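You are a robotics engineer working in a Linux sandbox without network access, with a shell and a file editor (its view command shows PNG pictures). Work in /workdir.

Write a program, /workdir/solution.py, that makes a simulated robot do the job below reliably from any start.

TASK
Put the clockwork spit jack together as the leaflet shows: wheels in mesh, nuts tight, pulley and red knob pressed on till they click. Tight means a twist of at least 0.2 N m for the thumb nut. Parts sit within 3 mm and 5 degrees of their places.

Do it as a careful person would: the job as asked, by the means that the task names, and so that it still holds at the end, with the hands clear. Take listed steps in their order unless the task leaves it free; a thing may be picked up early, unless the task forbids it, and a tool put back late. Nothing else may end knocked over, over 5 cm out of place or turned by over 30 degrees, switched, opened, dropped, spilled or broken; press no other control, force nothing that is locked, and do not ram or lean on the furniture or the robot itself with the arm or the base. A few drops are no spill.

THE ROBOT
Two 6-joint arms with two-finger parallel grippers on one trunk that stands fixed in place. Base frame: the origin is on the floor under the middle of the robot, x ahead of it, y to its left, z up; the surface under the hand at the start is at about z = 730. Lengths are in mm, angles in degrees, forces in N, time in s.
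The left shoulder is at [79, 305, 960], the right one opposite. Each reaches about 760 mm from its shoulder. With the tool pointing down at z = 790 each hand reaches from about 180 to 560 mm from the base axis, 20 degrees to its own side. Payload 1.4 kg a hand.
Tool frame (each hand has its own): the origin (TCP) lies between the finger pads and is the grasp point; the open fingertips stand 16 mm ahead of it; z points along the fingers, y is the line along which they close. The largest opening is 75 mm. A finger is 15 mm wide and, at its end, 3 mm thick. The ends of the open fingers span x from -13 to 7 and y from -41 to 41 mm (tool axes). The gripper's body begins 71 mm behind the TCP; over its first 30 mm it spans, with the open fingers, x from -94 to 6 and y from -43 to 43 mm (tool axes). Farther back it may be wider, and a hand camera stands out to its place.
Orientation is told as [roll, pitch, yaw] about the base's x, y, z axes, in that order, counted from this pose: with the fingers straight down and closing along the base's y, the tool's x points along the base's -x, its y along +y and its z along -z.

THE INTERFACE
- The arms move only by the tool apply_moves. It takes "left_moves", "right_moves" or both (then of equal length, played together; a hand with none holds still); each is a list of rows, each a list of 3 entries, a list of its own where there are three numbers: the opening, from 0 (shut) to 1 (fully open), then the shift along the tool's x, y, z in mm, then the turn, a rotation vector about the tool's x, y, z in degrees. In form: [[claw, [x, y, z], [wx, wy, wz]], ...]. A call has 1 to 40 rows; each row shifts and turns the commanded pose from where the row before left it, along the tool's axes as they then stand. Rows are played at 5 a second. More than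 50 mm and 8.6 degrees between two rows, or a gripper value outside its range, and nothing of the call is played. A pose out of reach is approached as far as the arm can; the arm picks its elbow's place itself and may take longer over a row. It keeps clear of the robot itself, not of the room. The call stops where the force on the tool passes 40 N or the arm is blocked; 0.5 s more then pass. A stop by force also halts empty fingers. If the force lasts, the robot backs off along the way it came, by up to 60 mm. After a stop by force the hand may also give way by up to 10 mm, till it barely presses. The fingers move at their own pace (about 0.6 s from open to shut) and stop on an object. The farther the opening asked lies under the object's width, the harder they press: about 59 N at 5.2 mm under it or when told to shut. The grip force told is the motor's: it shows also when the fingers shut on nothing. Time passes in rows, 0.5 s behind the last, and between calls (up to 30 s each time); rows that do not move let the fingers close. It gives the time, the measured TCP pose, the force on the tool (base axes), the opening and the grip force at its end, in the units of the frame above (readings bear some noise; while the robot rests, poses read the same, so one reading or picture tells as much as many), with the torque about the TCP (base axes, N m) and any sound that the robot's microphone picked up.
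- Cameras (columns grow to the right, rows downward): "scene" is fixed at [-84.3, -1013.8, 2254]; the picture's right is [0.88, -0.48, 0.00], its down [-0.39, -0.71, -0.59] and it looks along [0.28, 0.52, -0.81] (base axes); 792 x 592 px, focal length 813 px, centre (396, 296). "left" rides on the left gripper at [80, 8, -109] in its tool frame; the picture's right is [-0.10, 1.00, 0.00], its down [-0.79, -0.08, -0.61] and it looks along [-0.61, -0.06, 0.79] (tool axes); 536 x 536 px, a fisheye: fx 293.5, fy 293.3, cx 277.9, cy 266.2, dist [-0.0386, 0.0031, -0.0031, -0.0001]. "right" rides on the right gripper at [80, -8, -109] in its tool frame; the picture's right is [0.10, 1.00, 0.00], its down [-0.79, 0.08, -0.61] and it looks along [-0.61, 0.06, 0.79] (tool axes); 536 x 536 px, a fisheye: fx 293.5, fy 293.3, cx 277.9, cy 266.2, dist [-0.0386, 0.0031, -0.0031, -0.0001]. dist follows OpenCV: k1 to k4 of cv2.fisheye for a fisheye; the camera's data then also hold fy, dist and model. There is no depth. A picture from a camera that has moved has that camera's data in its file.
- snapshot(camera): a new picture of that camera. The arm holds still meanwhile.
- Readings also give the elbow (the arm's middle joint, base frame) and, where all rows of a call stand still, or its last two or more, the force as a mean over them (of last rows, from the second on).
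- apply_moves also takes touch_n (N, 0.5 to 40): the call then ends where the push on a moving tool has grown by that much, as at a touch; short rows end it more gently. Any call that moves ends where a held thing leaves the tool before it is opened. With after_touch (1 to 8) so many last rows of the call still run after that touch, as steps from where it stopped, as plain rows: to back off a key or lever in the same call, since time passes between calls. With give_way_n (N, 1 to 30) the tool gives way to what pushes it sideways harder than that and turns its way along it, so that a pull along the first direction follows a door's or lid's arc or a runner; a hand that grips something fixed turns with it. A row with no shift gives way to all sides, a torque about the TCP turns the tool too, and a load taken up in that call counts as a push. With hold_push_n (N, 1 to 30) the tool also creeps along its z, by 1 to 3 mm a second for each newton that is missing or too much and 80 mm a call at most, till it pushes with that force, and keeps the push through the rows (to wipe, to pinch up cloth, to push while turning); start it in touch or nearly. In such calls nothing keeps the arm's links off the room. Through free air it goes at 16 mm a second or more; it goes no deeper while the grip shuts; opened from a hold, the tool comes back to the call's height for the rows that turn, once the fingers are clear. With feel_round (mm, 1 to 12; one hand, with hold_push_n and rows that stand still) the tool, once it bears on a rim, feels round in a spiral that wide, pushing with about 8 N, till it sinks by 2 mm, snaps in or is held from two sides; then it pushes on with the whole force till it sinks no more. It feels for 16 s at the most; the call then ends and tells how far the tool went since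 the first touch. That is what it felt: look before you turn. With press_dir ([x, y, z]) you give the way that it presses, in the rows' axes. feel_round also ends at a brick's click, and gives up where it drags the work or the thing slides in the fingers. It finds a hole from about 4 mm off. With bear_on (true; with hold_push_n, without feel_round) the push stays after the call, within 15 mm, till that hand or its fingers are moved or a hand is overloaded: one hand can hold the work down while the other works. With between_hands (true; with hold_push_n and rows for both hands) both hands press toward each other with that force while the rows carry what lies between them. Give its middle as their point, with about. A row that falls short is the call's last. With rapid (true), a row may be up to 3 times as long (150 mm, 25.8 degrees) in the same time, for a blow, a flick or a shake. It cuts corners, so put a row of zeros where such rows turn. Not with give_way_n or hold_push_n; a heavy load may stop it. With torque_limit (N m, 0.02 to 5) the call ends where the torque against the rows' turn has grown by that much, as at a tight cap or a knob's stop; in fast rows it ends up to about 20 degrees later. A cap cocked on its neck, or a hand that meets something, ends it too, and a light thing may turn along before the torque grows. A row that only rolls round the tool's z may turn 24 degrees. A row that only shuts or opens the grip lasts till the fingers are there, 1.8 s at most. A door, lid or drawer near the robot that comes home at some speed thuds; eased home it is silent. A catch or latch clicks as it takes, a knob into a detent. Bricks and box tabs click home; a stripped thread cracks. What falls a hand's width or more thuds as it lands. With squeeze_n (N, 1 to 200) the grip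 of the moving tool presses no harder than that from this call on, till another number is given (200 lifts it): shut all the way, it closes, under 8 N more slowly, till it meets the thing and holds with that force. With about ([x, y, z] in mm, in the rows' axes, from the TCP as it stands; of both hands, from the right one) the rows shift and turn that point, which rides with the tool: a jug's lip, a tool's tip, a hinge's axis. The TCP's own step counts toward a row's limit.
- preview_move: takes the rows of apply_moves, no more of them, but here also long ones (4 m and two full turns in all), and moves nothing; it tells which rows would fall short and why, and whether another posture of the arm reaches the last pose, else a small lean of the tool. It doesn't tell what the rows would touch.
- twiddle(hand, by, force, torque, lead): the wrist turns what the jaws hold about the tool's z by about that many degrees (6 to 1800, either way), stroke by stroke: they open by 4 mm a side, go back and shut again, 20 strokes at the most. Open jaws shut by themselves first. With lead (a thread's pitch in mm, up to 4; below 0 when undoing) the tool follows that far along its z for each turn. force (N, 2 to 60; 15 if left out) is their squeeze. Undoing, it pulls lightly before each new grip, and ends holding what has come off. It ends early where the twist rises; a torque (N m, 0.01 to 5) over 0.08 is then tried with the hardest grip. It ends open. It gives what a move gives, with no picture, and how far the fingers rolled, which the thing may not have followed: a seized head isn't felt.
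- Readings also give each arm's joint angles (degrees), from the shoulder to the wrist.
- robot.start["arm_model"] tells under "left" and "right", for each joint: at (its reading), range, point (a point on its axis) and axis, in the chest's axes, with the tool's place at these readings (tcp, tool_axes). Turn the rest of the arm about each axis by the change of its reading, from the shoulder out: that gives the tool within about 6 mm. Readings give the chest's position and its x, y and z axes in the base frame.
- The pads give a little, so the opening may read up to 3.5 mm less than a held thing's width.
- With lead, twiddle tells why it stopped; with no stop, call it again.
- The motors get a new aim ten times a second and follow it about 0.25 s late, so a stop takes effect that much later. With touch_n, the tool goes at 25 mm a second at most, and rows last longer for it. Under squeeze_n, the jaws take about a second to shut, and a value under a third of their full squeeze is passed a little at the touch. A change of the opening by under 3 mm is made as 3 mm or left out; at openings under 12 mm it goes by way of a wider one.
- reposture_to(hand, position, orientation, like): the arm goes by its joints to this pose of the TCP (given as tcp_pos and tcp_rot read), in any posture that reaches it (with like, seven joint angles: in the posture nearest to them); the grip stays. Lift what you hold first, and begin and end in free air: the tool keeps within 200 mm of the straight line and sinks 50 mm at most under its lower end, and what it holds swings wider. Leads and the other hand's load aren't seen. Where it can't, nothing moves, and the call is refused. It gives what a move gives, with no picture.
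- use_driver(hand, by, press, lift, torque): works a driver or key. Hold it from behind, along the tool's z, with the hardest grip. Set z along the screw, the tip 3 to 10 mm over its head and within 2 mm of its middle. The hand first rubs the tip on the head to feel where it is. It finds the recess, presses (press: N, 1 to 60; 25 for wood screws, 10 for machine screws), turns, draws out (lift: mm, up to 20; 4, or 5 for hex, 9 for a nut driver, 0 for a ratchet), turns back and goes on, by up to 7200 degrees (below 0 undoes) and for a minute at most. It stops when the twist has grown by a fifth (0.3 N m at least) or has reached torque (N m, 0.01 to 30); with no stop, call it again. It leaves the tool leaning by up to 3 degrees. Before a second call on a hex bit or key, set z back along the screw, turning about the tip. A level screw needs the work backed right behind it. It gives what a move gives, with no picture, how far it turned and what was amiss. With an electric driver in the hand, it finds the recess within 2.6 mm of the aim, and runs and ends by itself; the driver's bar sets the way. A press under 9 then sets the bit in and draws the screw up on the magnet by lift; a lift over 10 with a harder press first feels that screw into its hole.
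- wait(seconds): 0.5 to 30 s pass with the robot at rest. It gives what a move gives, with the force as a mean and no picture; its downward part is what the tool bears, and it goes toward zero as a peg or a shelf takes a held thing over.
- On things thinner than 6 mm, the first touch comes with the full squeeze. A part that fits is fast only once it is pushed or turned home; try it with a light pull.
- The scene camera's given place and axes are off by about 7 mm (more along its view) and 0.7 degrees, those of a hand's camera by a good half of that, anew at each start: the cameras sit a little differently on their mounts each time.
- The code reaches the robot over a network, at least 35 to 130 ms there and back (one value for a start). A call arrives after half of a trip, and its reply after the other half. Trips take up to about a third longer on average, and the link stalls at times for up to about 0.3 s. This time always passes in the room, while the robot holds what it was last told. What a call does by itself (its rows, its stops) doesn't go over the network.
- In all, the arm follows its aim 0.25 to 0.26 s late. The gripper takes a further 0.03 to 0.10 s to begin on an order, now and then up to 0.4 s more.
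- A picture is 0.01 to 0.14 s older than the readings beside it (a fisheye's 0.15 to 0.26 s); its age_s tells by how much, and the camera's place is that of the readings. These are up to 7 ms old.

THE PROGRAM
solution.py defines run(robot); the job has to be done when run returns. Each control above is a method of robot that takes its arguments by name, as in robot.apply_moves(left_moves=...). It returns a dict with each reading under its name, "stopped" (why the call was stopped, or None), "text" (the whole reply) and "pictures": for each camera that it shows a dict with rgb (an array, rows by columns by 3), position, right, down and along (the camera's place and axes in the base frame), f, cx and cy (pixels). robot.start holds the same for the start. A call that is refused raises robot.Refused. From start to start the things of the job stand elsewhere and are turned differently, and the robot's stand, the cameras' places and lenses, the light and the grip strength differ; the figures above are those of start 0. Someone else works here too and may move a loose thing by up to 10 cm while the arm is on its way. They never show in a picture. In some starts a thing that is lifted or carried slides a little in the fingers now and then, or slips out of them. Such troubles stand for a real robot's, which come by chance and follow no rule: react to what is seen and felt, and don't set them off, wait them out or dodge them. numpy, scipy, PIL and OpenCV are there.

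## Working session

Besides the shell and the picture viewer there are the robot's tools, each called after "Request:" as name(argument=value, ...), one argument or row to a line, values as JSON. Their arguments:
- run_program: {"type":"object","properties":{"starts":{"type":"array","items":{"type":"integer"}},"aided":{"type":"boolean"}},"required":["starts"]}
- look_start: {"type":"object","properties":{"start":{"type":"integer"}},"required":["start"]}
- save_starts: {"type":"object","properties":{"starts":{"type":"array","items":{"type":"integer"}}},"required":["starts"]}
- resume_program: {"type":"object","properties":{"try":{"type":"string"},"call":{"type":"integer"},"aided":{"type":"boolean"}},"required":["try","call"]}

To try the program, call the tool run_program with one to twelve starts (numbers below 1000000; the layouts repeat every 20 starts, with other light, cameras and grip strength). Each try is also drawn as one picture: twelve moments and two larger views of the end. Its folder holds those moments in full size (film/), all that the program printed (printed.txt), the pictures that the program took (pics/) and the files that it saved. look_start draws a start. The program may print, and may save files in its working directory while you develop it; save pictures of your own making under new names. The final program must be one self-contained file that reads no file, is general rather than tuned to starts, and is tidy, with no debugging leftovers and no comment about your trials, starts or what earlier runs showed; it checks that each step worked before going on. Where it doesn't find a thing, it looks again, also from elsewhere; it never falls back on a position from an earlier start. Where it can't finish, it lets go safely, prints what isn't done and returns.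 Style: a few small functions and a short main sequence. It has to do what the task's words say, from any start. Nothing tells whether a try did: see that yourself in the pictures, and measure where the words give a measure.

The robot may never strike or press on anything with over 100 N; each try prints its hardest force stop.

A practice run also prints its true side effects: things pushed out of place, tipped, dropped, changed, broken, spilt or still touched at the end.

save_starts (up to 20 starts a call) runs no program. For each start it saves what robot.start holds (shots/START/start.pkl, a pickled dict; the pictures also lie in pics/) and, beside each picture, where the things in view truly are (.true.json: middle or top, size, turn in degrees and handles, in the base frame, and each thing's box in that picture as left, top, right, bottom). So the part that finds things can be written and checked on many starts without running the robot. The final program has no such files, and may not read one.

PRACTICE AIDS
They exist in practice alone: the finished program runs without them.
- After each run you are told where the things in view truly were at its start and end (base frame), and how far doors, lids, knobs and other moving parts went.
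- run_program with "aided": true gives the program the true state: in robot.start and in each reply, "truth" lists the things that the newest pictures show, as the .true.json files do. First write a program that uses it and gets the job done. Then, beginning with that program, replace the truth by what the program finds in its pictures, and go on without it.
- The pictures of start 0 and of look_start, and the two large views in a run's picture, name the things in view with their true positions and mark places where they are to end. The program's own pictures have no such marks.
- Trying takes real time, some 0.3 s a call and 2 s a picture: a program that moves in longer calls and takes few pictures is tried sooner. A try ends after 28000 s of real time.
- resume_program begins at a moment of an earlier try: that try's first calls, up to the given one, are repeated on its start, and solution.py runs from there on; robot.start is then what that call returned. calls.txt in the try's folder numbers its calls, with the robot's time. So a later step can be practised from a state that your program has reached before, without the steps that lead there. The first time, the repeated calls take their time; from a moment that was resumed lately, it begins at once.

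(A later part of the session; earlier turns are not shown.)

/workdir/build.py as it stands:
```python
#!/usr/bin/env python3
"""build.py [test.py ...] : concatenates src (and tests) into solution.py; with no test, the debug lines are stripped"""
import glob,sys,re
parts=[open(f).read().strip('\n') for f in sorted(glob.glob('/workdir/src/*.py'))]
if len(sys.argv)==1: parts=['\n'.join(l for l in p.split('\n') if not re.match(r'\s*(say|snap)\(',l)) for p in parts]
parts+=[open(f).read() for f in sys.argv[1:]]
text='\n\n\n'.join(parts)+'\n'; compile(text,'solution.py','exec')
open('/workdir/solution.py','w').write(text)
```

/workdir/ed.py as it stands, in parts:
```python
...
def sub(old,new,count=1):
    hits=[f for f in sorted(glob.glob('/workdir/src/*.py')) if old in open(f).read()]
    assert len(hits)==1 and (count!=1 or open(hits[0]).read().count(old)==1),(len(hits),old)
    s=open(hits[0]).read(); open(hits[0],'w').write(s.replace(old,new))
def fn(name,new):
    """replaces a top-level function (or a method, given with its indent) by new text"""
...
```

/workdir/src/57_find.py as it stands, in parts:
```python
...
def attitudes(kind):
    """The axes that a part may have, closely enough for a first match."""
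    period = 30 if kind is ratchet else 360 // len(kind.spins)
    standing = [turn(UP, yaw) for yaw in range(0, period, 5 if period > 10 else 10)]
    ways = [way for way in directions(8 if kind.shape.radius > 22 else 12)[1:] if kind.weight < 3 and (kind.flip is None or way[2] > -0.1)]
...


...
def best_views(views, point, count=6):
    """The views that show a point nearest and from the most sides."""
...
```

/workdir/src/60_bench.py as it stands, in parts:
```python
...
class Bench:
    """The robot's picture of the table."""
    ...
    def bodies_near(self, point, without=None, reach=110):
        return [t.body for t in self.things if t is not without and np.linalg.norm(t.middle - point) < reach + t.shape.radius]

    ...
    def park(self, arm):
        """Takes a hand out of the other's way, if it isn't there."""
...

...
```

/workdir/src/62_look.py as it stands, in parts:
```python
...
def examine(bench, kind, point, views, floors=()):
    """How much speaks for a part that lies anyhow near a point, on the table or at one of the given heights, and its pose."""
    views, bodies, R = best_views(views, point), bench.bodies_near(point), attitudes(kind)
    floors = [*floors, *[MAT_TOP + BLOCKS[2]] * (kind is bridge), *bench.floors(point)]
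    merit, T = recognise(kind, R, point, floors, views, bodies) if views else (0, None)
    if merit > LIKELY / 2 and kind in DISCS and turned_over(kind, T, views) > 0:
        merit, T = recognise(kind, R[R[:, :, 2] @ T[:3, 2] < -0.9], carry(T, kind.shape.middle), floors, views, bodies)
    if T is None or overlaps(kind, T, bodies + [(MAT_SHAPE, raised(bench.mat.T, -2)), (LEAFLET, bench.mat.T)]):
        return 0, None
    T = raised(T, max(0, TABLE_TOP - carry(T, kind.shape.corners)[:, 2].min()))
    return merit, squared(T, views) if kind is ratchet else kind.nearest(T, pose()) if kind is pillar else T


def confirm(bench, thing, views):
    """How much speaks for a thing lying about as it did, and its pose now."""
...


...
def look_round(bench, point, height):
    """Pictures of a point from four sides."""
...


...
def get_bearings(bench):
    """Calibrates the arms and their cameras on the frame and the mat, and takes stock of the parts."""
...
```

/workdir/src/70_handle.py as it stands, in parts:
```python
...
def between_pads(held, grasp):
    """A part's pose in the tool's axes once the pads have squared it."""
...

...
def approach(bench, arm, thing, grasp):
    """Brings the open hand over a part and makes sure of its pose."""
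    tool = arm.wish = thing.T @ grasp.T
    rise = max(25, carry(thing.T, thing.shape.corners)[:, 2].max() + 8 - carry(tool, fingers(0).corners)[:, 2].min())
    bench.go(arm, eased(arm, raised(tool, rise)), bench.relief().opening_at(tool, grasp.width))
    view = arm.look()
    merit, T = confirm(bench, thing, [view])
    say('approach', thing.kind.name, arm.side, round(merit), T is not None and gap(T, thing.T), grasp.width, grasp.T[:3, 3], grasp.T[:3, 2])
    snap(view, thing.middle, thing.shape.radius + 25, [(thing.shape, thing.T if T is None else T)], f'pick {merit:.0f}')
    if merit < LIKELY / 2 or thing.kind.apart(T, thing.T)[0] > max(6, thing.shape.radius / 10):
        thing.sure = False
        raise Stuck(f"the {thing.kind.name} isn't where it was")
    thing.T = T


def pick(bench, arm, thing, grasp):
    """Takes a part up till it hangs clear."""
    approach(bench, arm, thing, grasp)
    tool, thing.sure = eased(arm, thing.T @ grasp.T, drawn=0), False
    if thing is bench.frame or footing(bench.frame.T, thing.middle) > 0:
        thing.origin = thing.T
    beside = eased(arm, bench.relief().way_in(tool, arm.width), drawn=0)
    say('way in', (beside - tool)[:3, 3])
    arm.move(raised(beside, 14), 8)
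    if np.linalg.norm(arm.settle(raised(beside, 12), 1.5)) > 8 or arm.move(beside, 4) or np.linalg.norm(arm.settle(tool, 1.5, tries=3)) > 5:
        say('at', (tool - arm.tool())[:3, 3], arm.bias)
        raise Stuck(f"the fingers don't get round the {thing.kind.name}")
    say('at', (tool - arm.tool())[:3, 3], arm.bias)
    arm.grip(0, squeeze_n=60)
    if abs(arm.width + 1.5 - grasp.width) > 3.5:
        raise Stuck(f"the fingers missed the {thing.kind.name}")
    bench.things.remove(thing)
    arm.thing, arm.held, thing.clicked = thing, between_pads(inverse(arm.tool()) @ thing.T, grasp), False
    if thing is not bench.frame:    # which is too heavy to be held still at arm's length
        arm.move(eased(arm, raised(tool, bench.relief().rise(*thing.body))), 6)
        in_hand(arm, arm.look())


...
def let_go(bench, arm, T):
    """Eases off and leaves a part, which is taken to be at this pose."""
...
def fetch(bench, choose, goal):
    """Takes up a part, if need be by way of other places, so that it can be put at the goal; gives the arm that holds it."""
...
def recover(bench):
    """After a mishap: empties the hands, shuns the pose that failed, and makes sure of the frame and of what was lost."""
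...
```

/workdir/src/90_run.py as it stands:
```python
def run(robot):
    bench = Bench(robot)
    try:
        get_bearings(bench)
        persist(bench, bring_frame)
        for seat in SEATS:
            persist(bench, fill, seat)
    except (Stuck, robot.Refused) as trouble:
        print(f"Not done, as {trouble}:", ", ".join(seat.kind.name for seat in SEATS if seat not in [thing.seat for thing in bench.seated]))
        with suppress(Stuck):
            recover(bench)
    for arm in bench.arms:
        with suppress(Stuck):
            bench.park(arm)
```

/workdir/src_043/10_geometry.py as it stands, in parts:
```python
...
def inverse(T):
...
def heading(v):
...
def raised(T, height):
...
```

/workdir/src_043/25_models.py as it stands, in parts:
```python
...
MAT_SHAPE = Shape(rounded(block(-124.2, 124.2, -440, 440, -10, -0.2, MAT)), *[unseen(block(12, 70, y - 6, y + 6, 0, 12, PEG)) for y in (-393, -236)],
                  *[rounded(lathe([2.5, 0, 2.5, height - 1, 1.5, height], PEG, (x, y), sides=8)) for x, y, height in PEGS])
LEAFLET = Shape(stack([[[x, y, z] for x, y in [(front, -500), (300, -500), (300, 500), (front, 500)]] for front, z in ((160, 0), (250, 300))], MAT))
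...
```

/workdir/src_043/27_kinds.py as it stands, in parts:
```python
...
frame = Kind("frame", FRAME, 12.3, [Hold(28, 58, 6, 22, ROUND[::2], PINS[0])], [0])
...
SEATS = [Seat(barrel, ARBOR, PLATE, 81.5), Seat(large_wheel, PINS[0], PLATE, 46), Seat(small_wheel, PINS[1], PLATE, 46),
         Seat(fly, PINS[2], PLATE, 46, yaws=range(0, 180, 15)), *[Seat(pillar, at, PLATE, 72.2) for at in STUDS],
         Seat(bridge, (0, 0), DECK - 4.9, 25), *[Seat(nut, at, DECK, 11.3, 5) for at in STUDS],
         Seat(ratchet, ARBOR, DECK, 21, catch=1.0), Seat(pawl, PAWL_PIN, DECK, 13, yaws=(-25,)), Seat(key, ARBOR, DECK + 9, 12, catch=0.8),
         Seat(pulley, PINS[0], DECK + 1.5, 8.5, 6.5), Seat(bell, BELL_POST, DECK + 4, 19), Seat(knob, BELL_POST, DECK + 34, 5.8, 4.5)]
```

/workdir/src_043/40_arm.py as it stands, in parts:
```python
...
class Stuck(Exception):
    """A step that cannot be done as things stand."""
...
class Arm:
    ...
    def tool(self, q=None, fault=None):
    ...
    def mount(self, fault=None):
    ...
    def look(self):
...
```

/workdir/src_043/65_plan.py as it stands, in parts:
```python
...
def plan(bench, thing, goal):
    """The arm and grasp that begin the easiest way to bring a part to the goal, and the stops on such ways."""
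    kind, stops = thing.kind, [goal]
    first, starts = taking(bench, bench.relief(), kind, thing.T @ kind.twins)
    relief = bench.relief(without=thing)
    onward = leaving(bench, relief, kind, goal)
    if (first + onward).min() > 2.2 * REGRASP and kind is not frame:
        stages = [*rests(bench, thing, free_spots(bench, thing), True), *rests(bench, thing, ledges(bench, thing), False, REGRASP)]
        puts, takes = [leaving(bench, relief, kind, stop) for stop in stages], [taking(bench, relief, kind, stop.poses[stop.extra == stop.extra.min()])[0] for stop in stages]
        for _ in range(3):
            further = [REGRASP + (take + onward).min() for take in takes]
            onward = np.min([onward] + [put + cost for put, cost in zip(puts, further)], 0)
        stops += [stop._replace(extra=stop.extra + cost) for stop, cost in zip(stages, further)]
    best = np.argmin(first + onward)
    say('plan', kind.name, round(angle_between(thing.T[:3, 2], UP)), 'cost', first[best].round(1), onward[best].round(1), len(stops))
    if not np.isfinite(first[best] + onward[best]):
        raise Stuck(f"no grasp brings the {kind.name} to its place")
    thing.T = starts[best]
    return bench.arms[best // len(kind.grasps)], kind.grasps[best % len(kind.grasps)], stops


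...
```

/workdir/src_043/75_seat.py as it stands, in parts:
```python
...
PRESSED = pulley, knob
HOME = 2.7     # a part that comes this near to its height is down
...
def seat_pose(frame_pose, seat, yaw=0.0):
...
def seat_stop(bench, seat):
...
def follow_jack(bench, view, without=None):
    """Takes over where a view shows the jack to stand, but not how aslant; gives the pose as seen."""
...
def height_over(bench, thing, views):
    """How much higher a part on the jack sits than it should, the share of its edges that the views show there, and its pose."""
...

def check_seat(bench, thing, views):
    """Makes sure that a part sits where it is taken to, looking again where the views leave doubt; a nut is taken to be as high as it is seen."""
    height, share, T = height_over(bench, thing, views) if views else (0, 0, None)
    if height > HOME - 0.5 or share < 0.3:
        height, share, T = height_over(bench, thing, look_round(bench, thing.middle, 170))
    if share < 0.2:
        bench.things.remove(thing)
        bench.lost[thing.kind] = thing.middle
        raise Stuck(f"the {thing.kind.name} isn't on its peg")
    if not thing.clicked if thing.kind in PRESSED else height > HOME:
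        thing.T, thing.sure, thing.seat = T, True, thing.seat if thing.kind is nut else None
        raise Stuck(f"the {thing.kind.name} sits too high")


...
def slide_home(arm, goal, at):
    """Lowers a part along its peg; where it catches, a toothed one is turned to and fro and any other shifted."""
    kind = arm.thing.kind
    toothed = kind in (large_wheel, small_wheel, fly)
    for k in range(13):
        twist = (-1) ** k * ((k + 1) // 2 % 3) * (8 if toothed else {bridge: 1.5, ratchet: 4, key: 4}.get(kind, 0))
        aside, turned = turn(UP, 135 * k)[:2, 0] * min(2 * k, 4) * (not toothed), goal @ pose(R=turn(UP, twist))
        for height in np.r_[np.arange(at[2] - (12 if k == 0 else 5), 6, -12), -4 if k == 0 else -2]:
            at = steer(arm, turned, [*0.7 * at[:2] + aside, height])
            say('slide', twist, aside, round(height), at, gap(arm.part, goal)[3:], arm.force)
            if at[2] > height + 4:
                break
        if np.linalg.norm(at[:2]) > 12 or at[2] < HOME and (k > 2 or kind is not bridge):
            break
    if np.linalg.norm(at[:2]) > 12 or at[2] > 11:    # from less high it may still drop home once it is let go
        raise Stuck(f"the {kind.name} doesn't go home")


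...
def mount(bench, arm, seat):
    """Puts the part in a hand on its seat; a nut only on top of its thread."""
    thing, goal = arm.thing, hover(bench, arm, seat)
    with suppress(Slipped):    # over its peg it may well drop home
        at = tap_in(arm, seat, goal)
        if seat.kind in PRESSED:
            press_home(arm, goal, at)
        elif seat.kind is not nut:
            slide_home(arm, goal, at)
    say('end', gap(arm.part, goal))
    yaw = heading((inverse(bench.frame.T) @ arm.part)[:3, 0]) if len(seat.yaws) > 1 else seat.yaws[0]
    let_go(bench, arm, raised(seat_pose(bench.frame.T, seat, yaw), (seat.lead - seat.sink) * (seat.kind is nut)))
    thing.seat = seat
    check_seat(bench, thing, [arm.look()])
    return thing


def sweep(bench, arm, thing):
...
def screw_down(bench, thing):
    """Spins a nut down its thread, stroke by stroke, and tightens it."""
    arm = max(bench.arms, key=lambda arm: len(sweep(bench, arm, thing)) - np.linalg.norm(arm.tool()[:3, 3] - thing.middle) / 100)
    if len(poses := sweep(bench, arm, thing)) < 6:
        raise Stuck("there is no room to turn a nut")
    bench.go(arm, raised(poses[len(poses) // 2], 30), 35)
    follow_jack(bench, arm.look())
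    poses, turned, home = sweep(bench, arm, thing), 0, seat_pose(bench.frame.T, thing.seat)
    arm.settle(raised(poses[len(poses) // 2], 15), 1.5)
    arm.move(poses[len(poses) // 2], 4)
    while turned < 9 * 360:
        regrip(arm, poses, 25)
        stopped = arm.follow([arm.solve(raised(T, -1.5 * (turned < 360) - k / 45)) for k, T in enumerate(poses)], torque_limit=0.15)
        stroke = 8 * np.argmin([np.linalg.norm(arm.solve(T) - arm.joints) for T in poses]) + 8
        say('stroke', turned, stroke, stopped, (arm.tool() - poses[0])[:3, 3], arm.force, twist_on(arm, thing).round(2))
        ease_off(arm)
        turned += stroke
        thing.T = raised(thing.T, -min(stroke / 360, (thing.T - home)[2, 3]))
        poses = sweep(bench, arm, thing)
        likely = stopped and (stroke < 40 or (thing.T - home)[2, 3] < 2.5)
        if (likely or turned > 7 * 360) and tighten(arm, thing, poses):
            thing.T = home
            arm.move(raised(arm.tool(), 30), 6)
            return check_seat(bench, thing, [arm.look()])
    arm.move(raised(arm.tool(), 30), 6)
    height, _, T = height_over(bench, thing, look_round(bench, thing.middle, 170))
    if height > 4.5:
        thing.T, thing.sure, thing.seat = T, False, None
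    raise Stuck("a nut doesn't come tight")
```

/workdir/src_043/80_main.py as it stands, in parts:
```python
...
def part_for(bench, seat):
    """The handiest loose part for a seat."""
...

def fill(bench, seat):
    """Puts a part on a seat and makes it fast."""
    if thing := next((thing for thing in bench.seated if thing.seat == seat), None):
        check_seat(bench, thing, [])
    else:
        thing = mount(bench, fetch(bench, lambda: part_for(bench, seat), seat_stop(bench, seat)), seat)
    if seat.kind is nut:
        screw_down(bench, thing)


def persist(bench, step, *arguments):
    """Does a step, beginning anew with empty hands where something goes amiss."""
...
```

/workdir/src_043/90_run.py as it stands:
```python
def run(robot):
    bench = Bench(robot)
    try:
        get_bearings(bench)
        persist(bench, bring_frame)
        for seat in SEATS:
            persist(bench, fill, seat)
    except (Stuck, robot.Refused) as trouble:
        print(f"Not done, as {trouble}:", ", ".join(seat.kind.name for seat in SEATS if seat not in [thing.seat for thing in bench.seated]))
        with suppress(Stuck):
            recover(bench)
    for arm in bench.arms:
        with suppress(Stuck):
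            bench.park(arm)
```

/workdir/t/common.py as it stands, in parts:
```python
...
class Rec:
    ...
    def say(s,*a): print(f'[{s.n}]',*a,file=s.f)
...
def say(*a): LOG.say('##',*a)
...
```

```bash
cd /workdir && cat ed.py && cat > _e.py <<'E'
from ed import *
fn('check_seat','''def home_of(bench, seat, T):
    """Where a part that is turned like T has to end on a seat."""
    return seat_pose(bench.frame.T, seat, heading((inverse(bench.frame.T) @ T)[:3, 0]) if len(seat.yaws) > 1 else seat.yaws[0])


def is_down(bench, thing, views=()):
    """Whether a part on its peg is as low as it should be by now; where it isn't, it is taken to be as high as it is seen."""
    thing.T, thing.sure = thing.T if thing.kind is nut else home_of(bench, thing.seat, thing.T), True
    height, share, T = height_over(bench, thing, views) if views else (0, 0, None)
    if height > HOME - 0.5 or share < 0.3:
        height, share, T = height_over(bench, thing, look_round(bench, thing.middle, 170))
    if share < 0.2:
        bench.things.remove(thing)
        bench.lost[thing.kind] = thing.middle
        raise Stuck(f"the {thing.kind.name} isn't on its peg")
    down = thing.clicked if thing.kind in PRESSED else height < HOME
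    thing.T = thing.T if down else T
    return down
''')
sub('''    yaw = heading((inverse(bench.frame.T) @ arm.part)[:3, 0]) if len(seat.yaws) > 1 else seat.yaws[0]
    let_go(bench, arm, raised(seat_pose(bench.frame.T, seat, yaw), (seat.lead - seat.sink) * (seat.kind is nut)))
    thing.seat = seat
    check_seat(bench, thing, [arm.look()])
''','''    thing.seat = seat
    let_go(bench, arm, raised(home_of(bench, seat, arm.part), (seat.lead - seat.sink) * (seat.kind is nut)))
    if not is_down(bench, thing, [arm.look()]) and seat.kind is not nut:
        raise Stuck(f"the {thing.kind.name} sits too high")
''')
sub('''            return check_seat(bench, thing, [arm.look()])
''','''            if is_down(bench, thing, [arm.look()]):
                return
            raise Stuck("a nut sits too high")
''')
sub('''        if np.linalg.norm(at[:2]) > 12 or at[2] < HOME and (k > 2 or kind is not bridge):
''','''        low = min(HOME, 1.3 + 0.3 * k) if toothed else HOME    # teeth that stand on teeth hold it only a little higher
        if np.linalg.norm(at[:2]) > 12 or at[2] < low and (k > 2 or kind is not bridge):
''')
fn('fill','''def fill(bench, seat):
    """Puts a part on a seat and makes it fast; one that sits too high there is taken off and put on anew."""
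    thing = next((thing for thing in bench.seated if thing.seat == seat), None)
    if not thing or not is_down(bench, thing) and seat.kind is not nut:
        thing = mount(bench, fetch(bench, lambda: thing or part_for(bench, seat), seat_stop(bench, seat)), seat)
    if seat.kind is nut:
        screw_down(bench, thing)
''')
sub('''    view = arm.look()
    merit, T = confirm(bench, thing, [view])
''','''    view = arm.look()
    if thing.seat:    # on its peg it goes with the jack, which shows better
        follow_jack(bench, view)
        return
    merit, T = confirm(bench, thing, [view])
''')
sub('> max(6, thing.shape.radius / 10):','> max(6, thing.shape.radius / 10) + 2 * len(arm.shunned):')
sub('''    arm.thing, arm.held, thing.clicked = thing, between_pads(inverse(arm.tool()) @ thing.T, grasp), False
''','''    arm.thing, arm.held, thing.seat, thing.clicked = thing, between_pads(inverse(arm.tool()) @ thing.T, grasp), None, False
''')
sub('''    views, bodies, R = best_views(views, point), bench.bodies_near(point), attitudes(kind)
''','''    views, bodies, R = best_views(views, point), bench.bodies_near(point) + [(LEAFLET, bench.mat.T)], attitudes(kind)
''')
sub('''bodies + [(MAT_SHAPE, raised(bench.mat.T, -2)), (LEAFLET, bench.mat.T)]''','''bodies + [(MAT_SHAPE, raised(bench.mat.T, -2))]''')
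sub('''    if not np.isfinite(first[best] + onward[best]):
''','''    if not np.isfinite(first[best] + onward[best]):
        thing.sure = False
''')
open('src/90_run.py','w').write('''def run(robot):
    bench, to_do = Bench(robot), list(SEATS)
    try:
        get_bearings(bench)
        persist(bench, bring_frame)
        while to_do:
            persist(bench, fill, to_do[0])
            to_do.pop(0)
    except (Stuck, robot.Refused) as trouble:
        print(f"Not done, as {trouble}:", ", ".join(seat.kind.name for seat in to_do))
        with suppress(Stuck):
            recover(bench)
    for arm in bench.arms:
        with suppress(Stuck):
            bench.park(arm)
''')
E
python3 _e.py; grep -n check_seat -r src t; cat src/40_arm.py
```

```text
import glob
def sub(old,new,count=1):
    hits=[f for f in sorted(glob.glob('/workdir/src/*.py')) if old in open(f).read()]
    assert len(hits)==1 and (count!=1 or open(hits[0]).read().count(old)==1),(len(hits),old)
    s=open(hits[0]).read(); open(hits[0],'w').write(s.replace(old,new))
def fn(name,new):
    """replaces a top-level function (or a method, given with its indent) by new text"""
    import re
    ind=name[:len(name)-len(name.lstrip())]; name=name.strip()
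    pat=re.compile(rf'^{ind}def {name}\(.*?(?=^\s{{0,{len(ind)}}}[^\s]|\Z)' if 0 else rf'^{ind}def {name}\([^\n]*\n(?:{ind}    [^\n]*\n|\n(?={ind}    ))*',re.M)
    hits=[f for f in sorted(glob.glob('/workdir/src/*.py')) if pat.search(open(f).read())]
    assert len(hits)==1,(name,hits)
    s=open(hits[0]).read(); assert len(pat.findall(s))==1,name
    open(hits[0],'w').write(pat.sub(lambda m:(new.strip('\n')+'\n') if new else '',s))
# ---------------------------------------------------------------- the arms

JOINTS = [0, 1, 3, 4, 5, 6]
FRICTION = np.array([0.32, 0.42, 0.45, 0.37, 0.35, 0.36])   # degrees that a joint trails its command
REACH_FRICTION = np.array([0, 0.0013, 0, 0, 0, 0])          # and more for each millimetre that the hand reaches out
PLAY = np.array([0.2, 0.05, 0.0, 0.0, 0.06, 0.03])          # degrees that a link trails its motor
SAG = np.array([0.0, 0.055, 0.06, 0.35, 0.45, 0.0])         # degrees that a joint gives to each N m
STIFFNESS = np.radians([80, 80, 80, 10, 10, 10])            # N m for each degree that a joint is off its command
STRETCH = 22    # degrees that the elbow stays bent
TRUNK = nudged(np.eye(4), np.array([0, 0, 0, 0, -0.66, 0]), 960 * UP)    # the trunk leans back a little, which no reading tells


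class Stuck(Exception):
    """A step that cannot be done as things stand."""


class Slipped(Stuck):
    """A part has left the fingers."""


class Arm:
    """One arm, steered by true poses: fault holds its joint offsets and its camera's place on the mount."""

    def __init__(self, robot, side):
        self.robot, self.side = robot, side
        model, chest = robot.start["arm_model"][side], robot.start["chest position"]
        self.zero, self.limits = np.array(model["at"])[JOINTS], np.array(model["range"])[JOINTS]
        self.pivots, self.axes = carry(TRUNK, np.add(model["point"], chest))[JOINTS], unit(model["axis"] @ TRUNK[:3, :3].T)[JOINTS]
        self.tip = TRUNK @ pose(np.add(model["tcp"], chest), Rotation.from_matrix(np.transpose(model["tool_axes"])).as_matrix())
        self.base = self.pivots[0]
        self.fault, self.slack, self.q, self.claw = np.zeros(12), np.zeros(6), self.zero, 1.0
        self.thing, self.held, self.push = None, None, 0.0    # what the hand holds, its pose in the tool's axes, and a push on it
        self.wish, self.shunned = None, []    # wish is the tool's pose that a step is after; those that failed are shunned
        self.note(robot.start)
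        self.slack, self.lead, self.bias, self.aim = np.zeros(6), np.zeros(6), np.zeros(6), self.q
        self.picture = robot.start["pictures"][side]
        self.lens = inverse(self.chain(self.q)[0]) @ TRUNK @ View(self.picture).told

    @property
    def joints(self):
        return self.q + self.slack

    @property
    def part(self):
        """The pose of what the hand holds."""
        return self.tool() @ self.held

    @property
    def load(self):
        return self.thing and (self.thing.shape, self.held)

    def chain(self, q):
        """The tool's pose at these joint angles, with each joint's axis and a point on it."""
        R, shift, axes, pivots = np.eye(3), np.zeros(3), np.zeros((6, 3)), np.zeros((6, 3))
        for i, angle in enumerate(np.radians(q - self.zero)):
            axes[i], pivots[i] = R @ self.axes[i], R @ self.pivots[i] + shift
            R = R @ cv2.Rodrigues(self.axes[i] * angle)[0]
            shift = pivots[i] - R @ self.pivots[i]
        return pose(shift, R) @ self.tip, axes, pivots

    def rates(self, q, point=None):
        """The tool's pose, and how a point riding with it shifts and turns for a degree of each joint."""
        T, axes, pivots = self.chain(q)
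        return T, np.vstack([np.radians(np.cross(axes, (T[:3, 3] if point is None else point) - pivots)).T, axes.T])

    def bend(self, q, fault):
        """How much farther the joints truly stand than they read."""
        T, axes, pivots = self.chain(q)
        middles = np.vstack([pivots[:1], (pivots[1:-1] + pivots[2:]) / 2, [carry(T, [-40, 0, -90])]])
        weights = np.triu(np.tile([0, 1.4, 1.0, 0.45, 0.4, 0.7], (6, 1))) * 9.81e-3
        arms = weights @ middles - weights.sum(1)[:, None] * pivots
        return fault[:6] + SAG * (axes[:, 1] * arms[:, 0] - axes[:, 0] * arms[:, 1])

    def tool(self, q=None, fault=None):
        q = self.joints if q is None else q
        return self.chain(q + self.bend(q, self.fault if fault is None else fault))[0]

    def mount(self, fault=None):
        return nudged(self.lens, (self.fault if fault is None else fault)[6:])

    def joints_for(self, poses):
        """The joint angles at which the chain ends in each of the poses."""
        (e1, n, _, _, e5, e6), (p1, p2, p3, p4, p5, p6) = self.axes, self.pivots
        wrist, M = p6 + e6 * ((p5 - p6) @ e6), poses @ inverse(self.tip)
        goal = M[:, :3, :3] @ wrist + M[:, :3, 3]
        yaw = spun(e1, wrist - p1, goal - p1)
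        goal, ahead, aside = (spin(e1, -yaw, v) for v in (goal - p1, M[:, :3, :3] @ e6, M[:, :3, :3] @ e5))
        pitch = spun(n, e5, np.cross(n, ahead) * np.sign(np.cross(n, e6) @ e5))
        lean = spun(e5, e6, spin(n, -pitch, ahead))
        roll = spun(e6, e5, spin(e5, -lean, spin(n, -pitch, aside)))
        upper, fore, span = (v - (v @ n)[..., None] * n for v in (p3 - p2, p4 - p3, goal + p1 - p2 - spin(n, pitch, wrist - p4)))
        cosine = ((span ** 2).sum(1) - upper @ upper - fore @ fore) / (2 * np.linalg.norm(upper) * np.linalg.norm(fore))
        elbow = np.degrees(np.arccos(np.clip(cosine, -1, 1))) * np.sign(spun(n, upper, fore)) - spun(n, upper, fore)
        shoulder = spun(n, upper + spin(n, elbow, fore), span)
        return wrap(self.zero + np.c_[yaw, shoulder, elbow, pitch - shoulder - elbow, lean, roll])

    def ease(self, poses):
        """By how many degrees the joints keep off their limits at each of these true poses; the wrist bends less on a stretched arm."""
        true = self.joints_for(poses)
        read = true - self.fault[:6] - SAG * [0, 5, 3, 1, 0, 0]
        return np.c_[np.minimum(true, read) - self.limits[:, 0] - [0, 0, STRETCH, 0, 0, 0], self.limits[:, 1] - np.maximum(true, read),
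                     64 + 0.45 * true[:, 2] - true[:, 3]].min(1)

    def solve(self, T):
        """The readings at which the tool truly stands at T."""
        if self.ease(T[None])[0] < -2:
            raise Stuck("a pose is out of reach")
        q = self.joints_for(T[None])[0]
        here, J = self.rates(q)
        q = q + np.linalg.solve(J.T @ J + 0.01 * np.eye(6), J.T @ gap(T, here))
        return q - self.bend(q, self.fault)

    def note(self, reply):
        """Takes in the readings of a reply."""
        if self.thing:
            self.thing.clicked |= "snap" in reply["text"] or "click" in reply["text"]
        read = TRUNK @ pose(reply[self.side + "_tcp_pos"],
                            Rotation.from_euler("xyz", reply[self.side + "_tcp_rot"], degrees=True).as_matrix() @ FINGERS_DOWN)
        rough = np.array(reply[self.side + "_joint angles"])[JOINTS]
        here, J = self.rates(rough)
        self.shift_to(rough + np.linalg.solve(J.T @ J + np.eye(6), J.T @ gap(read, here)))
        self.width = reply[self.side + "_gripper_width"]
        self.force, self.torque = (np.array(reply[self.side + name]) for name in ("_wrist_force", "_torque"))

    def shift_to(self, q):
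        self.slack = np.clip(self.slack - (q - self.q), -PLAY, PLAY)
        self.q = q

    def anchor(self):
        """Gives the command anew as a whole pose, since rows are steps from the last one and any stop of either arm shifts that."""
        T = inverse(TRUNK) @ self.chain(self.aim)[0]
        orientation = Rotation.from_matrix(T[:3, :3] @ FINGERS_DOWN).as_euler("xyz", degrees=True)
        with suppress(self.robot.Refused):
            self.note(self.robot.reposture_to(hand=self.side, position=T[:3, 3].tolist(), orientation=orientation.tolist(),
                                              like=np.insert(self.q, 2, 0).tolist()))

    def play(self, aims, claw=None, **options):
        """Commands these joint angles one after the other; gives why the arm stopped, if it did."""
        self.claw = self.claw if claw is None else claw
        rows, last = [], self.chain(self.aim)[0]
        for T in (self.chain(q)[0] for q in aims):
            step = gap(T, last)
            count = int(max(np.linalg.norm(step[:3]) / 48, np.linalg.norm(step[3:]) / 8.2)) + 1
            for _ in range(count):
                rows.append([self.claw, *((step.reshape(2, 3) / count) @ last[:3, :3]).tolist()])
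                last = nudged(last, step / count)
        self.aim = aims[-1]
        for first in range(0, len(rows), 40):
            reply = self.robot.apply_moves(**{self.side + "_moves": rows[first:first + 40]}, **options)
            self.note(reply)
            if reply["stopped"] or "out of reach" in reply["text"]:
                self.aim, self.lead = self.q + self.effort(self.q) * (self.width > 1.2), np.zeros(6)
                self.anchor()
                break
        if self.thing and self.width < 1.2:
            raise Slipped(f"the {self.thing.kind.name} has slipped out of the fingers")
        return reply["stopped"]

    def effort(self, q):
        """How far the command has to lie beyond the joints for the hand to bear its load and push it down."""
        if not self.thing:
            return 0
        T, axes, pivots = self.chain(q)
        middle, foot = carry(T @ self.held, [self.thing.shape.middle, np.zeros(3)])
        return np.cross(axes, self.thing.kind.weight * (middle - pivots) - self.push * (foot - pivots))[:, 2] / 1000 / STIFFNESS

    def follow(self, path, claw=None, free=False, **options):
        """Leads the links along a path of joint angles, each command ahead by the joint's friction; in free air it learns from the miss."""
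        here, lead, aims = self.joints, self.lead, []
        friction = FRICTION + PLAY + REACH_FRICTION * np.linalg.norm(self.chain(path[-1])[0][:2, 3] - self.base[:2])
        for q in path:
            way = np.clip((q - here) / 0.08, -1, 1)
            lead = lead * (1 - np.abs(way)) + way * friction
            aims.append(q + lead + self.bias + self.effort(q))
            here = q
        self.lead, stopped = lead, self.play(aims, claw, **options)
        if free and not stopped and np.linalg.norm(gap(self.tool(), self.tool(here))[:3]) < 15:
            self.bias = np.clip(self.bias + 0.4 * (here - self.joints), -1.5, 1.5)
        return stopped

    def line(self, T, step=30.0, start=None, about=np.zeros(3)):
        """Joint angles along the way to T on which a point of the tool goes straight."""
        here, T = (X @ pose(about) for X in (self.tool() if start is None else start, T))
        way = gap(T, here)
        count = int(max(np.linalg.norm(way[:3]), 5 * np.linalg.norm(way[3:])) / step) + 1
        return [self.solve(nudged(here, way * k / count) @ pose(-about)) for k in range(1, count + 1)]

    def move(self, T, step=30.0, claw=None, **options):
        return self.follow(self.line(T, step), claw, **options)

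    def settle(self, T, within=0.5, about=np.zeros(3), tries=4):
        """Repeats the command till a point of the tool rests near its place; gives what is still missing."""
        for k in range(tries + 1):
            miss = carry(T, about) - carry(self.tool(), about)
            if k == tries or np.linalg.norm(miss * [1, 1, 0.5]) < within:
                return miss
            if self.follow([self.solve(T)] * 2, free=True):
                raise Stuck("the hand has met something")

    def relax(self):
        """Stops pushing on whatever the hand touches."""
        self.push, self.lead = 0.0, np.zeros(6)
        self.follow([self.joints])

    def grip(self, opening, **options):
        """Sets the fingers' opening (mm) with the arm at rest."""
        self.play([self.aim], float(np.clip(opening / 75, 0, 1)), **options)

    def look(self):
        return self.own(View(self.robot.snapshot(camera=self.side)["pictures"][self.side]), self.joints, self.width)

    def imagine(self, T):
        """The view from a pose of the tool, to tell what it would show."""
        view = self.own(View(self.picture), self.joints, 75)
        view.T = T @ self.mount()
        return view

    def own(self, view, q, width):
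        """Places a view that this arm took at the given readings."""
        view.arm, view.q, view.width, view.T = self, q, width, self.tool(q) @ self.mount()
        view.masks = [(shape, inverse(self.mount())) for shape in (PALM, fingers(round(width), 0.7))]
        return view
```

```bash
cd /workdir && cat > t/x.py <<'E'
_is_down=is_down; FORCED={}
SEED=int(os.getcwd().split('start')[-1])
def is_down(bench,thing,views=()):
    r=_is_down(bench,thing,views); k=SEATS.index(thing.seat)
    if r and thing.kind not in (nut,pulley,knob) and (k+SEED)%3==0 and FORCED.get(k,0)<2:
        FORCED[k]=FORCED.get(k,0)+1; say('FORCED high',thing.kind.name); return False
    return r
E
python3 build.py t/common.py t/x.py
```

```text
(no output)
```

Request:
run_program(
  starts=[46,35,36,37,25,23],
)

```text
start 46: the program ran to its end; ended at 2855 s after 1284 calls; force stops 0; side effects: none; picture: runs/046_start46/film.png
truly, at the start (base frame, mm): jack frame middle [555.0, 76.0, 790.0], turned -94.0 degrees; spring barrel middle [566.0, 237.0, 769.0], turned 180.0 degrees; large wheel middle [451.0, 363.0, 777.0], turned -113.0 degrees; small wheel middle [629.0, 324.0, 769.0], turned -56.0 degrees; fan fly middle [417.0, 453.0, 769.0], turned 124.0 degrees; steel pillar middle [432.0, 261.0, 770.0], turned 116.0 degrees; steel pillar middle [564.0, 485.0, 770.0], turned -139.0 degrees; steel pillar middle [512.0, 465.0, 770.0], turned 160.0 degrees; brass bridge middle [580.0, -240.0, 776.0], turned -90.0 degrees; ratchet middle [446.0, 158.0, 746.0], turned 20.0 degrees; steel pawl middle [600.0, 438.0, 746.0], turned 11.0 degrees; winding key middle [488.0, -264.0, 763.0], turned 104.0 degrees; bronze bell middle [512.0, -84.0, 757.0],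 turned -90.0 degrees; thumb nut middle [404.0, 65.0, 740.0], turned 161.0 degrees; thumb nut middle [426.0, 14.0, 749.0], turned 95.0 degrees; thumb nut middle [462.0, -185.0, 749.0], turned 77.0 degrees
truly, at the end (base frame, mm): jack frame middle [287.0, -1.0, 778.0], turned -90.0 degrees; spring barrel middle [287.0, 52.0, 771.0], turned 107.0 degrees; large wheel middle [297.0, 12.0, 779.0], turned -171.0 degrees; small wheel middle [280.0, -20.0, 770.0], turned -160.0 degrees; steel pillar middle [328.0, 87.0, 771.0], turned 76.0 degrees; steel pillar middle [287.0, -91.0, 771.0], turned 112.0 degrees; steel pillar middle [248.0, 87.0, 771.0], turned 46.0 degrees; brass bridge middle [287.0, -2.0, 821.0], turned -91.0 degrees; ratchet middle [287.0, 51.0, 808.0], turned 0.0 degrees; steel pawl middle [277.0, 72.0, 808.0], turned -115.0 degrees; winding key middle [287.0, 52.0, 834.0], turned -90.0 degrees; bronze bell middle [287.0, -45.0, 823.0], turned -44.0 degrees; thumb nut middle [248.0, 87.0, 811.0], turned -61.0 degrees; thumb nut middle [328.0, 87.0, 811.0], turned 93.0 degrees; thumb nut middle [287.0, -91.0, 811.0], turned 30.0 degrees; boxwood pulley middle [297.0, 12.0, 812.0], turned -138.0 degrees

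start 35: the program ran to its end; ended at 2613 s after 1217 calls; force stops 0; side effects: none; picture: runs/046_start35/film.png
truly, at the start (base frame, mm): jack frame middle [565.0, 8.0, 790.0], turned 85.0 degrees; spring barrel middle [595.0, 195.0, 769.0], turned -5.0 degrees; large wheel middle [519.0, 297.0, 777.0], turned -90.0 degrees; small wheel middle [597.0, 472.0, 757.0], turned 24.0 degrees; fan fly middle [521.0, 229.0, 769.0], turned -141.0 degrees; steel pillar middle [603.0, 304.0, 770.0], turned -62.0 degrees; steel pillar middle [530.0, 147.0, 770.0], turned -8.0 degrees; steel pillar middle [598.0, 410.0, 770.0], turned 179.0 degrees; brass bridge middle [584.0, -299.0, 776.0], turned -90.0 degrees; ratchet middle [444.0, 64.0, 746.0], turned -165.0 degrees; steel pawl middle [436.0, 249.0, 746.0], turned 82.0 degrees; winding key middle [406.0, -249.0, 751.0], turned 7.0 degrees; bronze bell middle [516.0, -143.0, 757.0], turned -90.0 degrees; thumb nut middle [482.0, -275.0, 749.0], turned 53.0 degrees; thumb nut middle [408.0, -20.0, 740.0], turned 75.0 degrees; thumb nut middle [490.0, -381.0, 749.0], turned -147.0 degrees
truly, at the end (base frame, mm): jack frame middle [288.0, 9.0, 778.0], turned 90.0 degrees; spring barrel middle [287.0, -44.0, 771.0], turned -34.0 degrees; large wheel middle [279.0, -4.0, 779.0], turned -133.0 degrees; small wheel middle [295.0, 27.0, 770.0], turned -98.0 degrees; steel pillar middle [327.0, -80.0, 771.0], turned -115.0 degrees; steel pillar middle [247.0, -80.0, 771.0], turned -49.0 degrees; brass bridge middle [288.0, 9.0, 821.0], turned 89.0 degrees; ratchet middle [288.0, -44.0, 808.0], turned 90.0 degrees; steel pawl middle [298.0, -65.0, 808.0], turned 63.0 degrees; winding key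 middle [287.0, -44.0, 834.0], turned 89.0 degrees; bronze bell middle [289.0, 52.0, 823.0], turned -51.0 degrees; thumb nut middle [247.0, -79.0, 811.0], turned 122.0 degrees; thumb nut middle [327.0, -80.0, 811.0], turned -78.0 degrees; thumb nut middle [289.0, 99.0, 811.0], turned -161.0 degrees; boxwood pulley middle [279.0, -4.0, 812.0], turned 97.0 degrees; bell knob middle [289.0, 52.0, 846.0], turned 18.0 degrees

start 36: the program crashed; ended at 3030 s after 1449 calls; force stops 0; side effects: none; picture: runs/046_start36/film.png
truly, at the start (base frame, mm): jack frame middle [554.0, -10.0, 790.0], turned 4.0 degrees; spring barrel middle [535.0, 111.0, 769.0], turned -17.0 degrees; large wheel middle [629.0, 278.0, 777.0], turned -13.0 degrees; small wheel middle [464.0, 244.0, 769.0], turned -175.0 degrees; fan fly middle [569.0, 402.0, 769.0], turned 35.0 degrees; steel pillar middle [410.0, 351.0, 758.0], turned 72.0 degrees; steel pillar middle [585.0, 338.0, 770.0], turned 123.0 degrees; steel pillar middle [603.0, 201.0, 770.0], turned -26.0 degrees; brass bridge middle [584.0, -349.0, 776.0], turned -90.0 degrees; ratchet middle [530.0, 270.0, 746.0], turned 97.0 degrees; steel pawl middle [496.0, 360.0, 746.0], turned -32.0 degrees; winding key middle [408.0, -264.0, 751.0], turned -89.0 degrees; bronze bell middle [491.0, -157.0, 757.0], turned 82.0 degrees; thumb nut middle [498.0, -289.0, 749.0], turned -111.0 degrees; thumb nut middle [489.0, -482.0, 743.0], turned -3.0 degrees; thumb nut middle [404.0, -174.0, 743.0], turned -90.0 degrees
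truly, at the end (base frame, mm): jack frame middle [310.0, -7.0, 778.0], turned -90.0 degrees; spring barrel middle [310.0, 47.0, 771.0], turned 6.0 degrees; large wheel middle [319.0, 6.0, 779.0], turned -60.0 degrees; small wheel middle [303.0, -25.0, 770.0], turned 82.0 degrees; fan fly middle [315.0, -53.0, 771.0], turned -75.0 degrees; steel pillar middle [350.0, 82.0, 771.0], turned 57.0 degrees; steel pillar middle [310.0, -97.0, 771.0], turned 114.0 degrees; steel pillar middle [269.0, 82.0, 771.0], turned -130.0 degrees; brass bridge middle [310.0, -7.0, 821.0], turned -90.0 degrees; ratchet middle [310.0, 46.0, 808.0], turned 1.0 degrees; steel pawl middle [299.0, 67.0, 808.0], turned -114.0 degrees; winding key middle [310.0, 47.0, 834.0], turned -90.0 degrees; bronze bell middle [310.0, -50.0, 823.0], turned 105.0 degrees; thumb nut middle [270.0, 81.0, 811.0], turned -85.0 degrees; thumb nut middle [310.0, -97.0, 811.0], turned 158.0 degrees; thumb nut middle [350.0, 82.0, 811.0], turned -84.0 degrees
Traceback (most recent call last):
  File "solution.py", line 2142, in run
    try: _run(Rec(robot))
         ~~~~^^^^^^^^^^^^
  File "solution.py", line 2077, in run
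    persist(bench, fill, to_do[0])
    ~~~~~~~^^^^^^^^^^^^^^^^^^^^^^^
  File "solution.py", line 2139, in persist
    keep('s%d'%SEATS.index(a[0]) if a else step.__name__,bench); return _persist(bench,step,*a)
                                                                        ~~~~~~~~^^^^^^^^^^^^^^^
  File "solution.py", line 2063, in persist
    recover(bench)
    ~~~~~~~^^^^^^^
  File "solution.py", line 1758, in recover
    find_jack(bench)
    ~~~~~~~~~^^^^^^^
  File "solution.py", line 1409, in find_jack
    poses, scores = matches(kind, attitudes(kind), (MAT_TOP, TABLE_TOP), clues)
                    ~~~~~~~^^^^^^^^^^^^^^^^^^^^^^^^^^^^^^^^^^^^^^^^^^^^^^^^^^^^
  File "solution.py", line 994, in matches
    scores = scores + np.concatenate([clue.support(kind, part) for part in np.array_split(poses, len(poses) // 300 + 1)])
                                      ~~~~~~~~~~~~^^^^^^^^^^^^
  File "solution.py", line 977, in support
    points, along, stuff, worth = (column[sights.argmax(1)] for column in looks(kind))
                                                                          ~~~~~^^^^^^
  File "solution.py", line 932, in looks
    edge, face = (np.flatnonzero(ok)[np.linspace(0, ok.sum() - 1, count).astype(int)] for ok, count in ((shown, 56), (stuff >= 0, 28)))
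    ^^^^^^^^^^
  File "solution.py", line 932, in <genexpr>
    edge, face = (np.flatnonzero(ok)[np.linspace(0, ok.sum() - 1, count).astype(int)] for ok, count in ((shown, 56), (stuff >= 0, 28)))
                  ~~~~~~~~~~~~~~~~~~^^^^^^^^^^^^^^^^^^^^^^^^^^^^^^^^^^^^^^^^^^^^^^^^^
IndexError: index 0 is out of bounds for axis 0 with size 0

start 37: the program ran to its end; ended at 2759 s after 1274 calls; force stops 0; side effects: none; picture: runs/046_start37/film.png
truly, at the start (base frame, mm): jack frame middle [556.0, 177.0, 790.0], turned -90.0 degrees; spring barrel middle [588.0, 355.0, 769.0], turned 13.0 degrees; large wheel middle [431.0, 624.0, 766.0], turned 70.0 degrees; small wheel middle [576.0, 563.0, 769.0], turned 13.0 degrees; fan fly middle [434.0, 268.0, 769.0], turned -5.0 degrees; steel pillar middle [631.0, 466.0, 770.0], turned -162.0 degrees; steel pillar middle [424.0, 550.0, 770.0], turned 151.0 degrees; steel pillar middle [492.0, 584.0, 770.0], turned 161.0 degrees; brass bridge middle [584.0, -149.0, 776.0], turned -90.0 degrees; ratchet middle [441.0, 421.0, 746.0], turned 156.0 degrees; steel pawl middle [504.0, 328.0, 746.0], turned -142.0 degrees; winding key middle [499.0, -49.0, 763.0], turned -132.0 degrees; bronze bell middle [433.0, 174.0, 757.0], turned -123.0 degrees; thumb nut middle [409.0, -25.0, 742.0], turned 16.0 degrees; thumb nut middle [404.0, -100.0, 737.0], turned -71.0 degrees; thumb nut middle [454.0, -218.0, 749.0], turned 12.0 degrees
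truly, at the end (base frame, mm): jack frame middle [284.0, -2.0, 778.0], turned -91.0 degrees; spring barrel middle [285.0, 51.0, 771.0], turned -78.0 degrees; large wheel middle [294.0, 11.0, 779.0], turned -30.0 degrees; small wheel middle [277.0, -21.0, 770.0], turned -134.0 degrees; steel pillar middle [246.0, 86.0, 771.0], turned 98.0 degrees; steel pillar middle [326.0, 85.0, 771.0], turned 79.0 degrees; steel pillar middle [283.0, -92.0, 771.0], turned 41.0 degrees; brass bridge middle [284.0, -3.0, 821.0], turned -91.0 degrees; ratchet middle [285.0, 50.0, 808.0], turned 89.0 degrees; steel pawl middle [274.0, 71.0, 808.0], turned -117.0 degrees; winding key middle [285.0, 51.0, 834.0], turned -91.0 degrees; bronze bell middle [284.0, -46.0, 823.0], turned -163.0 degrees; thumb nut middle [246.0, 86.0, 811.0], turned 137.0 degrees; thumb nut middle [326.0, 85.0, 811.0], turned -115.0 degrees; thumb nut middle [283.0, -92.0, 811.0], turned 20.0 degrees; boxwood pulley middle [294.0, 11.0, 812.0], turned -170.0 degrees

start 25: the program ran to its end; ended at 3802 s after 1639 calls; force stops 0; side effects: none; picture: runs/046_start25/film.png
truly, at the start (base frame, mm): jack frame middle [556.0, -23.0, 790.0], turned -90.0 degrees; spring barrel middle [539.0, 155.0, 769.0], turned -90.0 degrees; large wheel middle [599.0, 447.0, 758.0], turned -15.0 degrees; small wheel middle [606.0, 341.0, 769.0], turned 89.0 degrees; fan fly middle [631.0, 274.0, 769.0], turned -4.0 degrees; steel pillar middle [422.0, 382.0, 770.0], turned -6.0 degrees; steel pillar middle [522.0, 236.0, 770.0], turned 27.0 degrees; steel pillar middle [455.0, 61.0, 770.0], turned 148.0 degrees; brass bridge middle [584.0, -349.0, 776.0], turned -90.0 degrees; ratchet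 middle [412.0, 134.0, 743.0], turned -47.0 degrees; steel pawl middle [614.0, 219.0, 746.0], turned -86.0 degrees; winding key middle [482.0, -480.0, 751.0], turned 170.0 degrees; bronze bell middle [433.0, -94.0, 757.0], turned -165.0 degrees; thumb nut middle [402.0, 39.0, 743.0], turned 91.0 degrees; thumb nut middle [487.0, -259.0, 749.0], turned 100.0 degrees; thumb nut middle [479.0, -436.0, 749.0], turned 64.0 degrees
truly, at the end (base frame, mm): jack frame middle [284.0, 6.0, 778.0], turned -94.0 degrees; spring barrel middle [287.0, 59.0, 771.0], turned -162.0 degrees; large wheel middle [294.0, 18.0, 779.0], turned -28.0 degrees; small wheel middle [276.0, -12.0, 770.0], turned -30.0 degrees; steel pillar middle [279.0, -84.0, 771.0], turned -94.0 degrees; steel pillar middle [250.0, 96.0, 771.0], turned -38.0 degrees; steel pillar middle [330.0, 91.0, 771.0], turned 162.0 degrees; brass bridge middle [284.0, 5.0, 821.0], turned -94.0 degrees; ratchet middle [288.0, 59.0, 808.0], turned -93.0 degrees; steel pawl middle [278.0, 80.0, 808.0], turned -120.0 degrees; winding key middle [288.0, 59.0, 834.0], turned -94.0 degrees; bronze bell middle [281.0, -38.0, 823.0], turned -140.0 degrees; thumb nut middle [330.0, 91.0, 811.0], turned 0.0 degrees; thumb nut middle [250.0, 96.0, 811.0], turned 130.0 degrees; thumb nut middle [279.0, -84.0, 811.0], turned 143.0 degrees; boxwood pulley middle [294.0, 18.0, 812.0], turned -52.0 degrees

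start 23: the program ran to its end; ended at 2765 s after 1311 calls; force stops 0; side effects: none; picture: runs/046_start23/film.png
truly, at the start (base frame, mm): jack frame middle [506.0, -23.0, 790.0], turned -90.0 degrees; spring barrel middle [519.0, 151.0, 769.0], turned 139.0 degrees; large wheel middle [443.0, 257.0, 777.0], turned -45.0 degrees; small wheel middle [444.0, 337.0, 769.0], turned -180.0 degrees; fan fly middle [542.0, 409.0, 769.0], turned -144.0 degrees; steel pillar middle [519.0, 352.0, 770.0], turned -171.0 degrees; steel pillar middle [563.0, 225.0, 770.0], turned 158.0 degrees; steel pillar middle [326.0, 278.0, 737.0], turned -88.0 degrees; brass bridge middle [534.0, -349.0, 776.0], turned -90.0 degrees; ratchet middle [356.0, 337.0, 741.0], turned -74.0 degrees; steel pawl middle [385.0, 407.0, 746.0], turned -30.0 degrees; winding key middle [379.0, -233.0, 763.0], turned -82.0 degrees; bronze bell middle [389.0, -47.0, 757.0], turned 131.0 degrees; thumb nut middle [455.0, -371.0, 749.0], turned -10.0 degrees; thumb nut middle [380.0, 52.0, 749.0], turned 75.0 degrees; thumb nut middle [453.0, -499.0, 737.0], turned -103.0 degrees
truly, at the end (base frame, mm): jack frame middle [293.0, -10.0, 778.0], turned -90.0 degrees; spring barrel middle [293.0, 43.0, 771.0], turned 80.0 degrees; large wheel middle [302.0, 3.0, 779.0], turned -113.0 degrees; small wheel middle [286.0, -28.0, 770.0], turned 73.0 degrees; steel pillar middle [294.0, -100.0, 771.0], turned 51.0 degrees; steel pillar middle [332.0, 78.0, 771.0], turned 136.0 degrees; steel pillar middle [253.0, 78.0, 771.0], turned 69.0 degrees; brass bridge middle [293.0, -11.0, 821.0], turned -89.0 degrees; ratchet middle [293.0, 43.0, 808.0], turned 180.0 degrees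; steel pawl middle [281.0, 63.0, 808.0], turned -113.0 degrees; winding key middle [293.0, 43.0, 834.0], turned -90.0 degrees; bronze bell middle [294.0, -55.0, 823.0], turned 143.0 degrees; thumb nut middle [253.0, 78.0, 811.0], turned 22.0 degrees; thumb nut middle [333.0, 78.0, 811.0], turned 63.0 degrees; thumb nut middle [293.0, -100.0, 811.0], turned -96.0 degrees; boxwood pulley middle [302.0, 3.0, 812.0], turned 6.0 degrees
```

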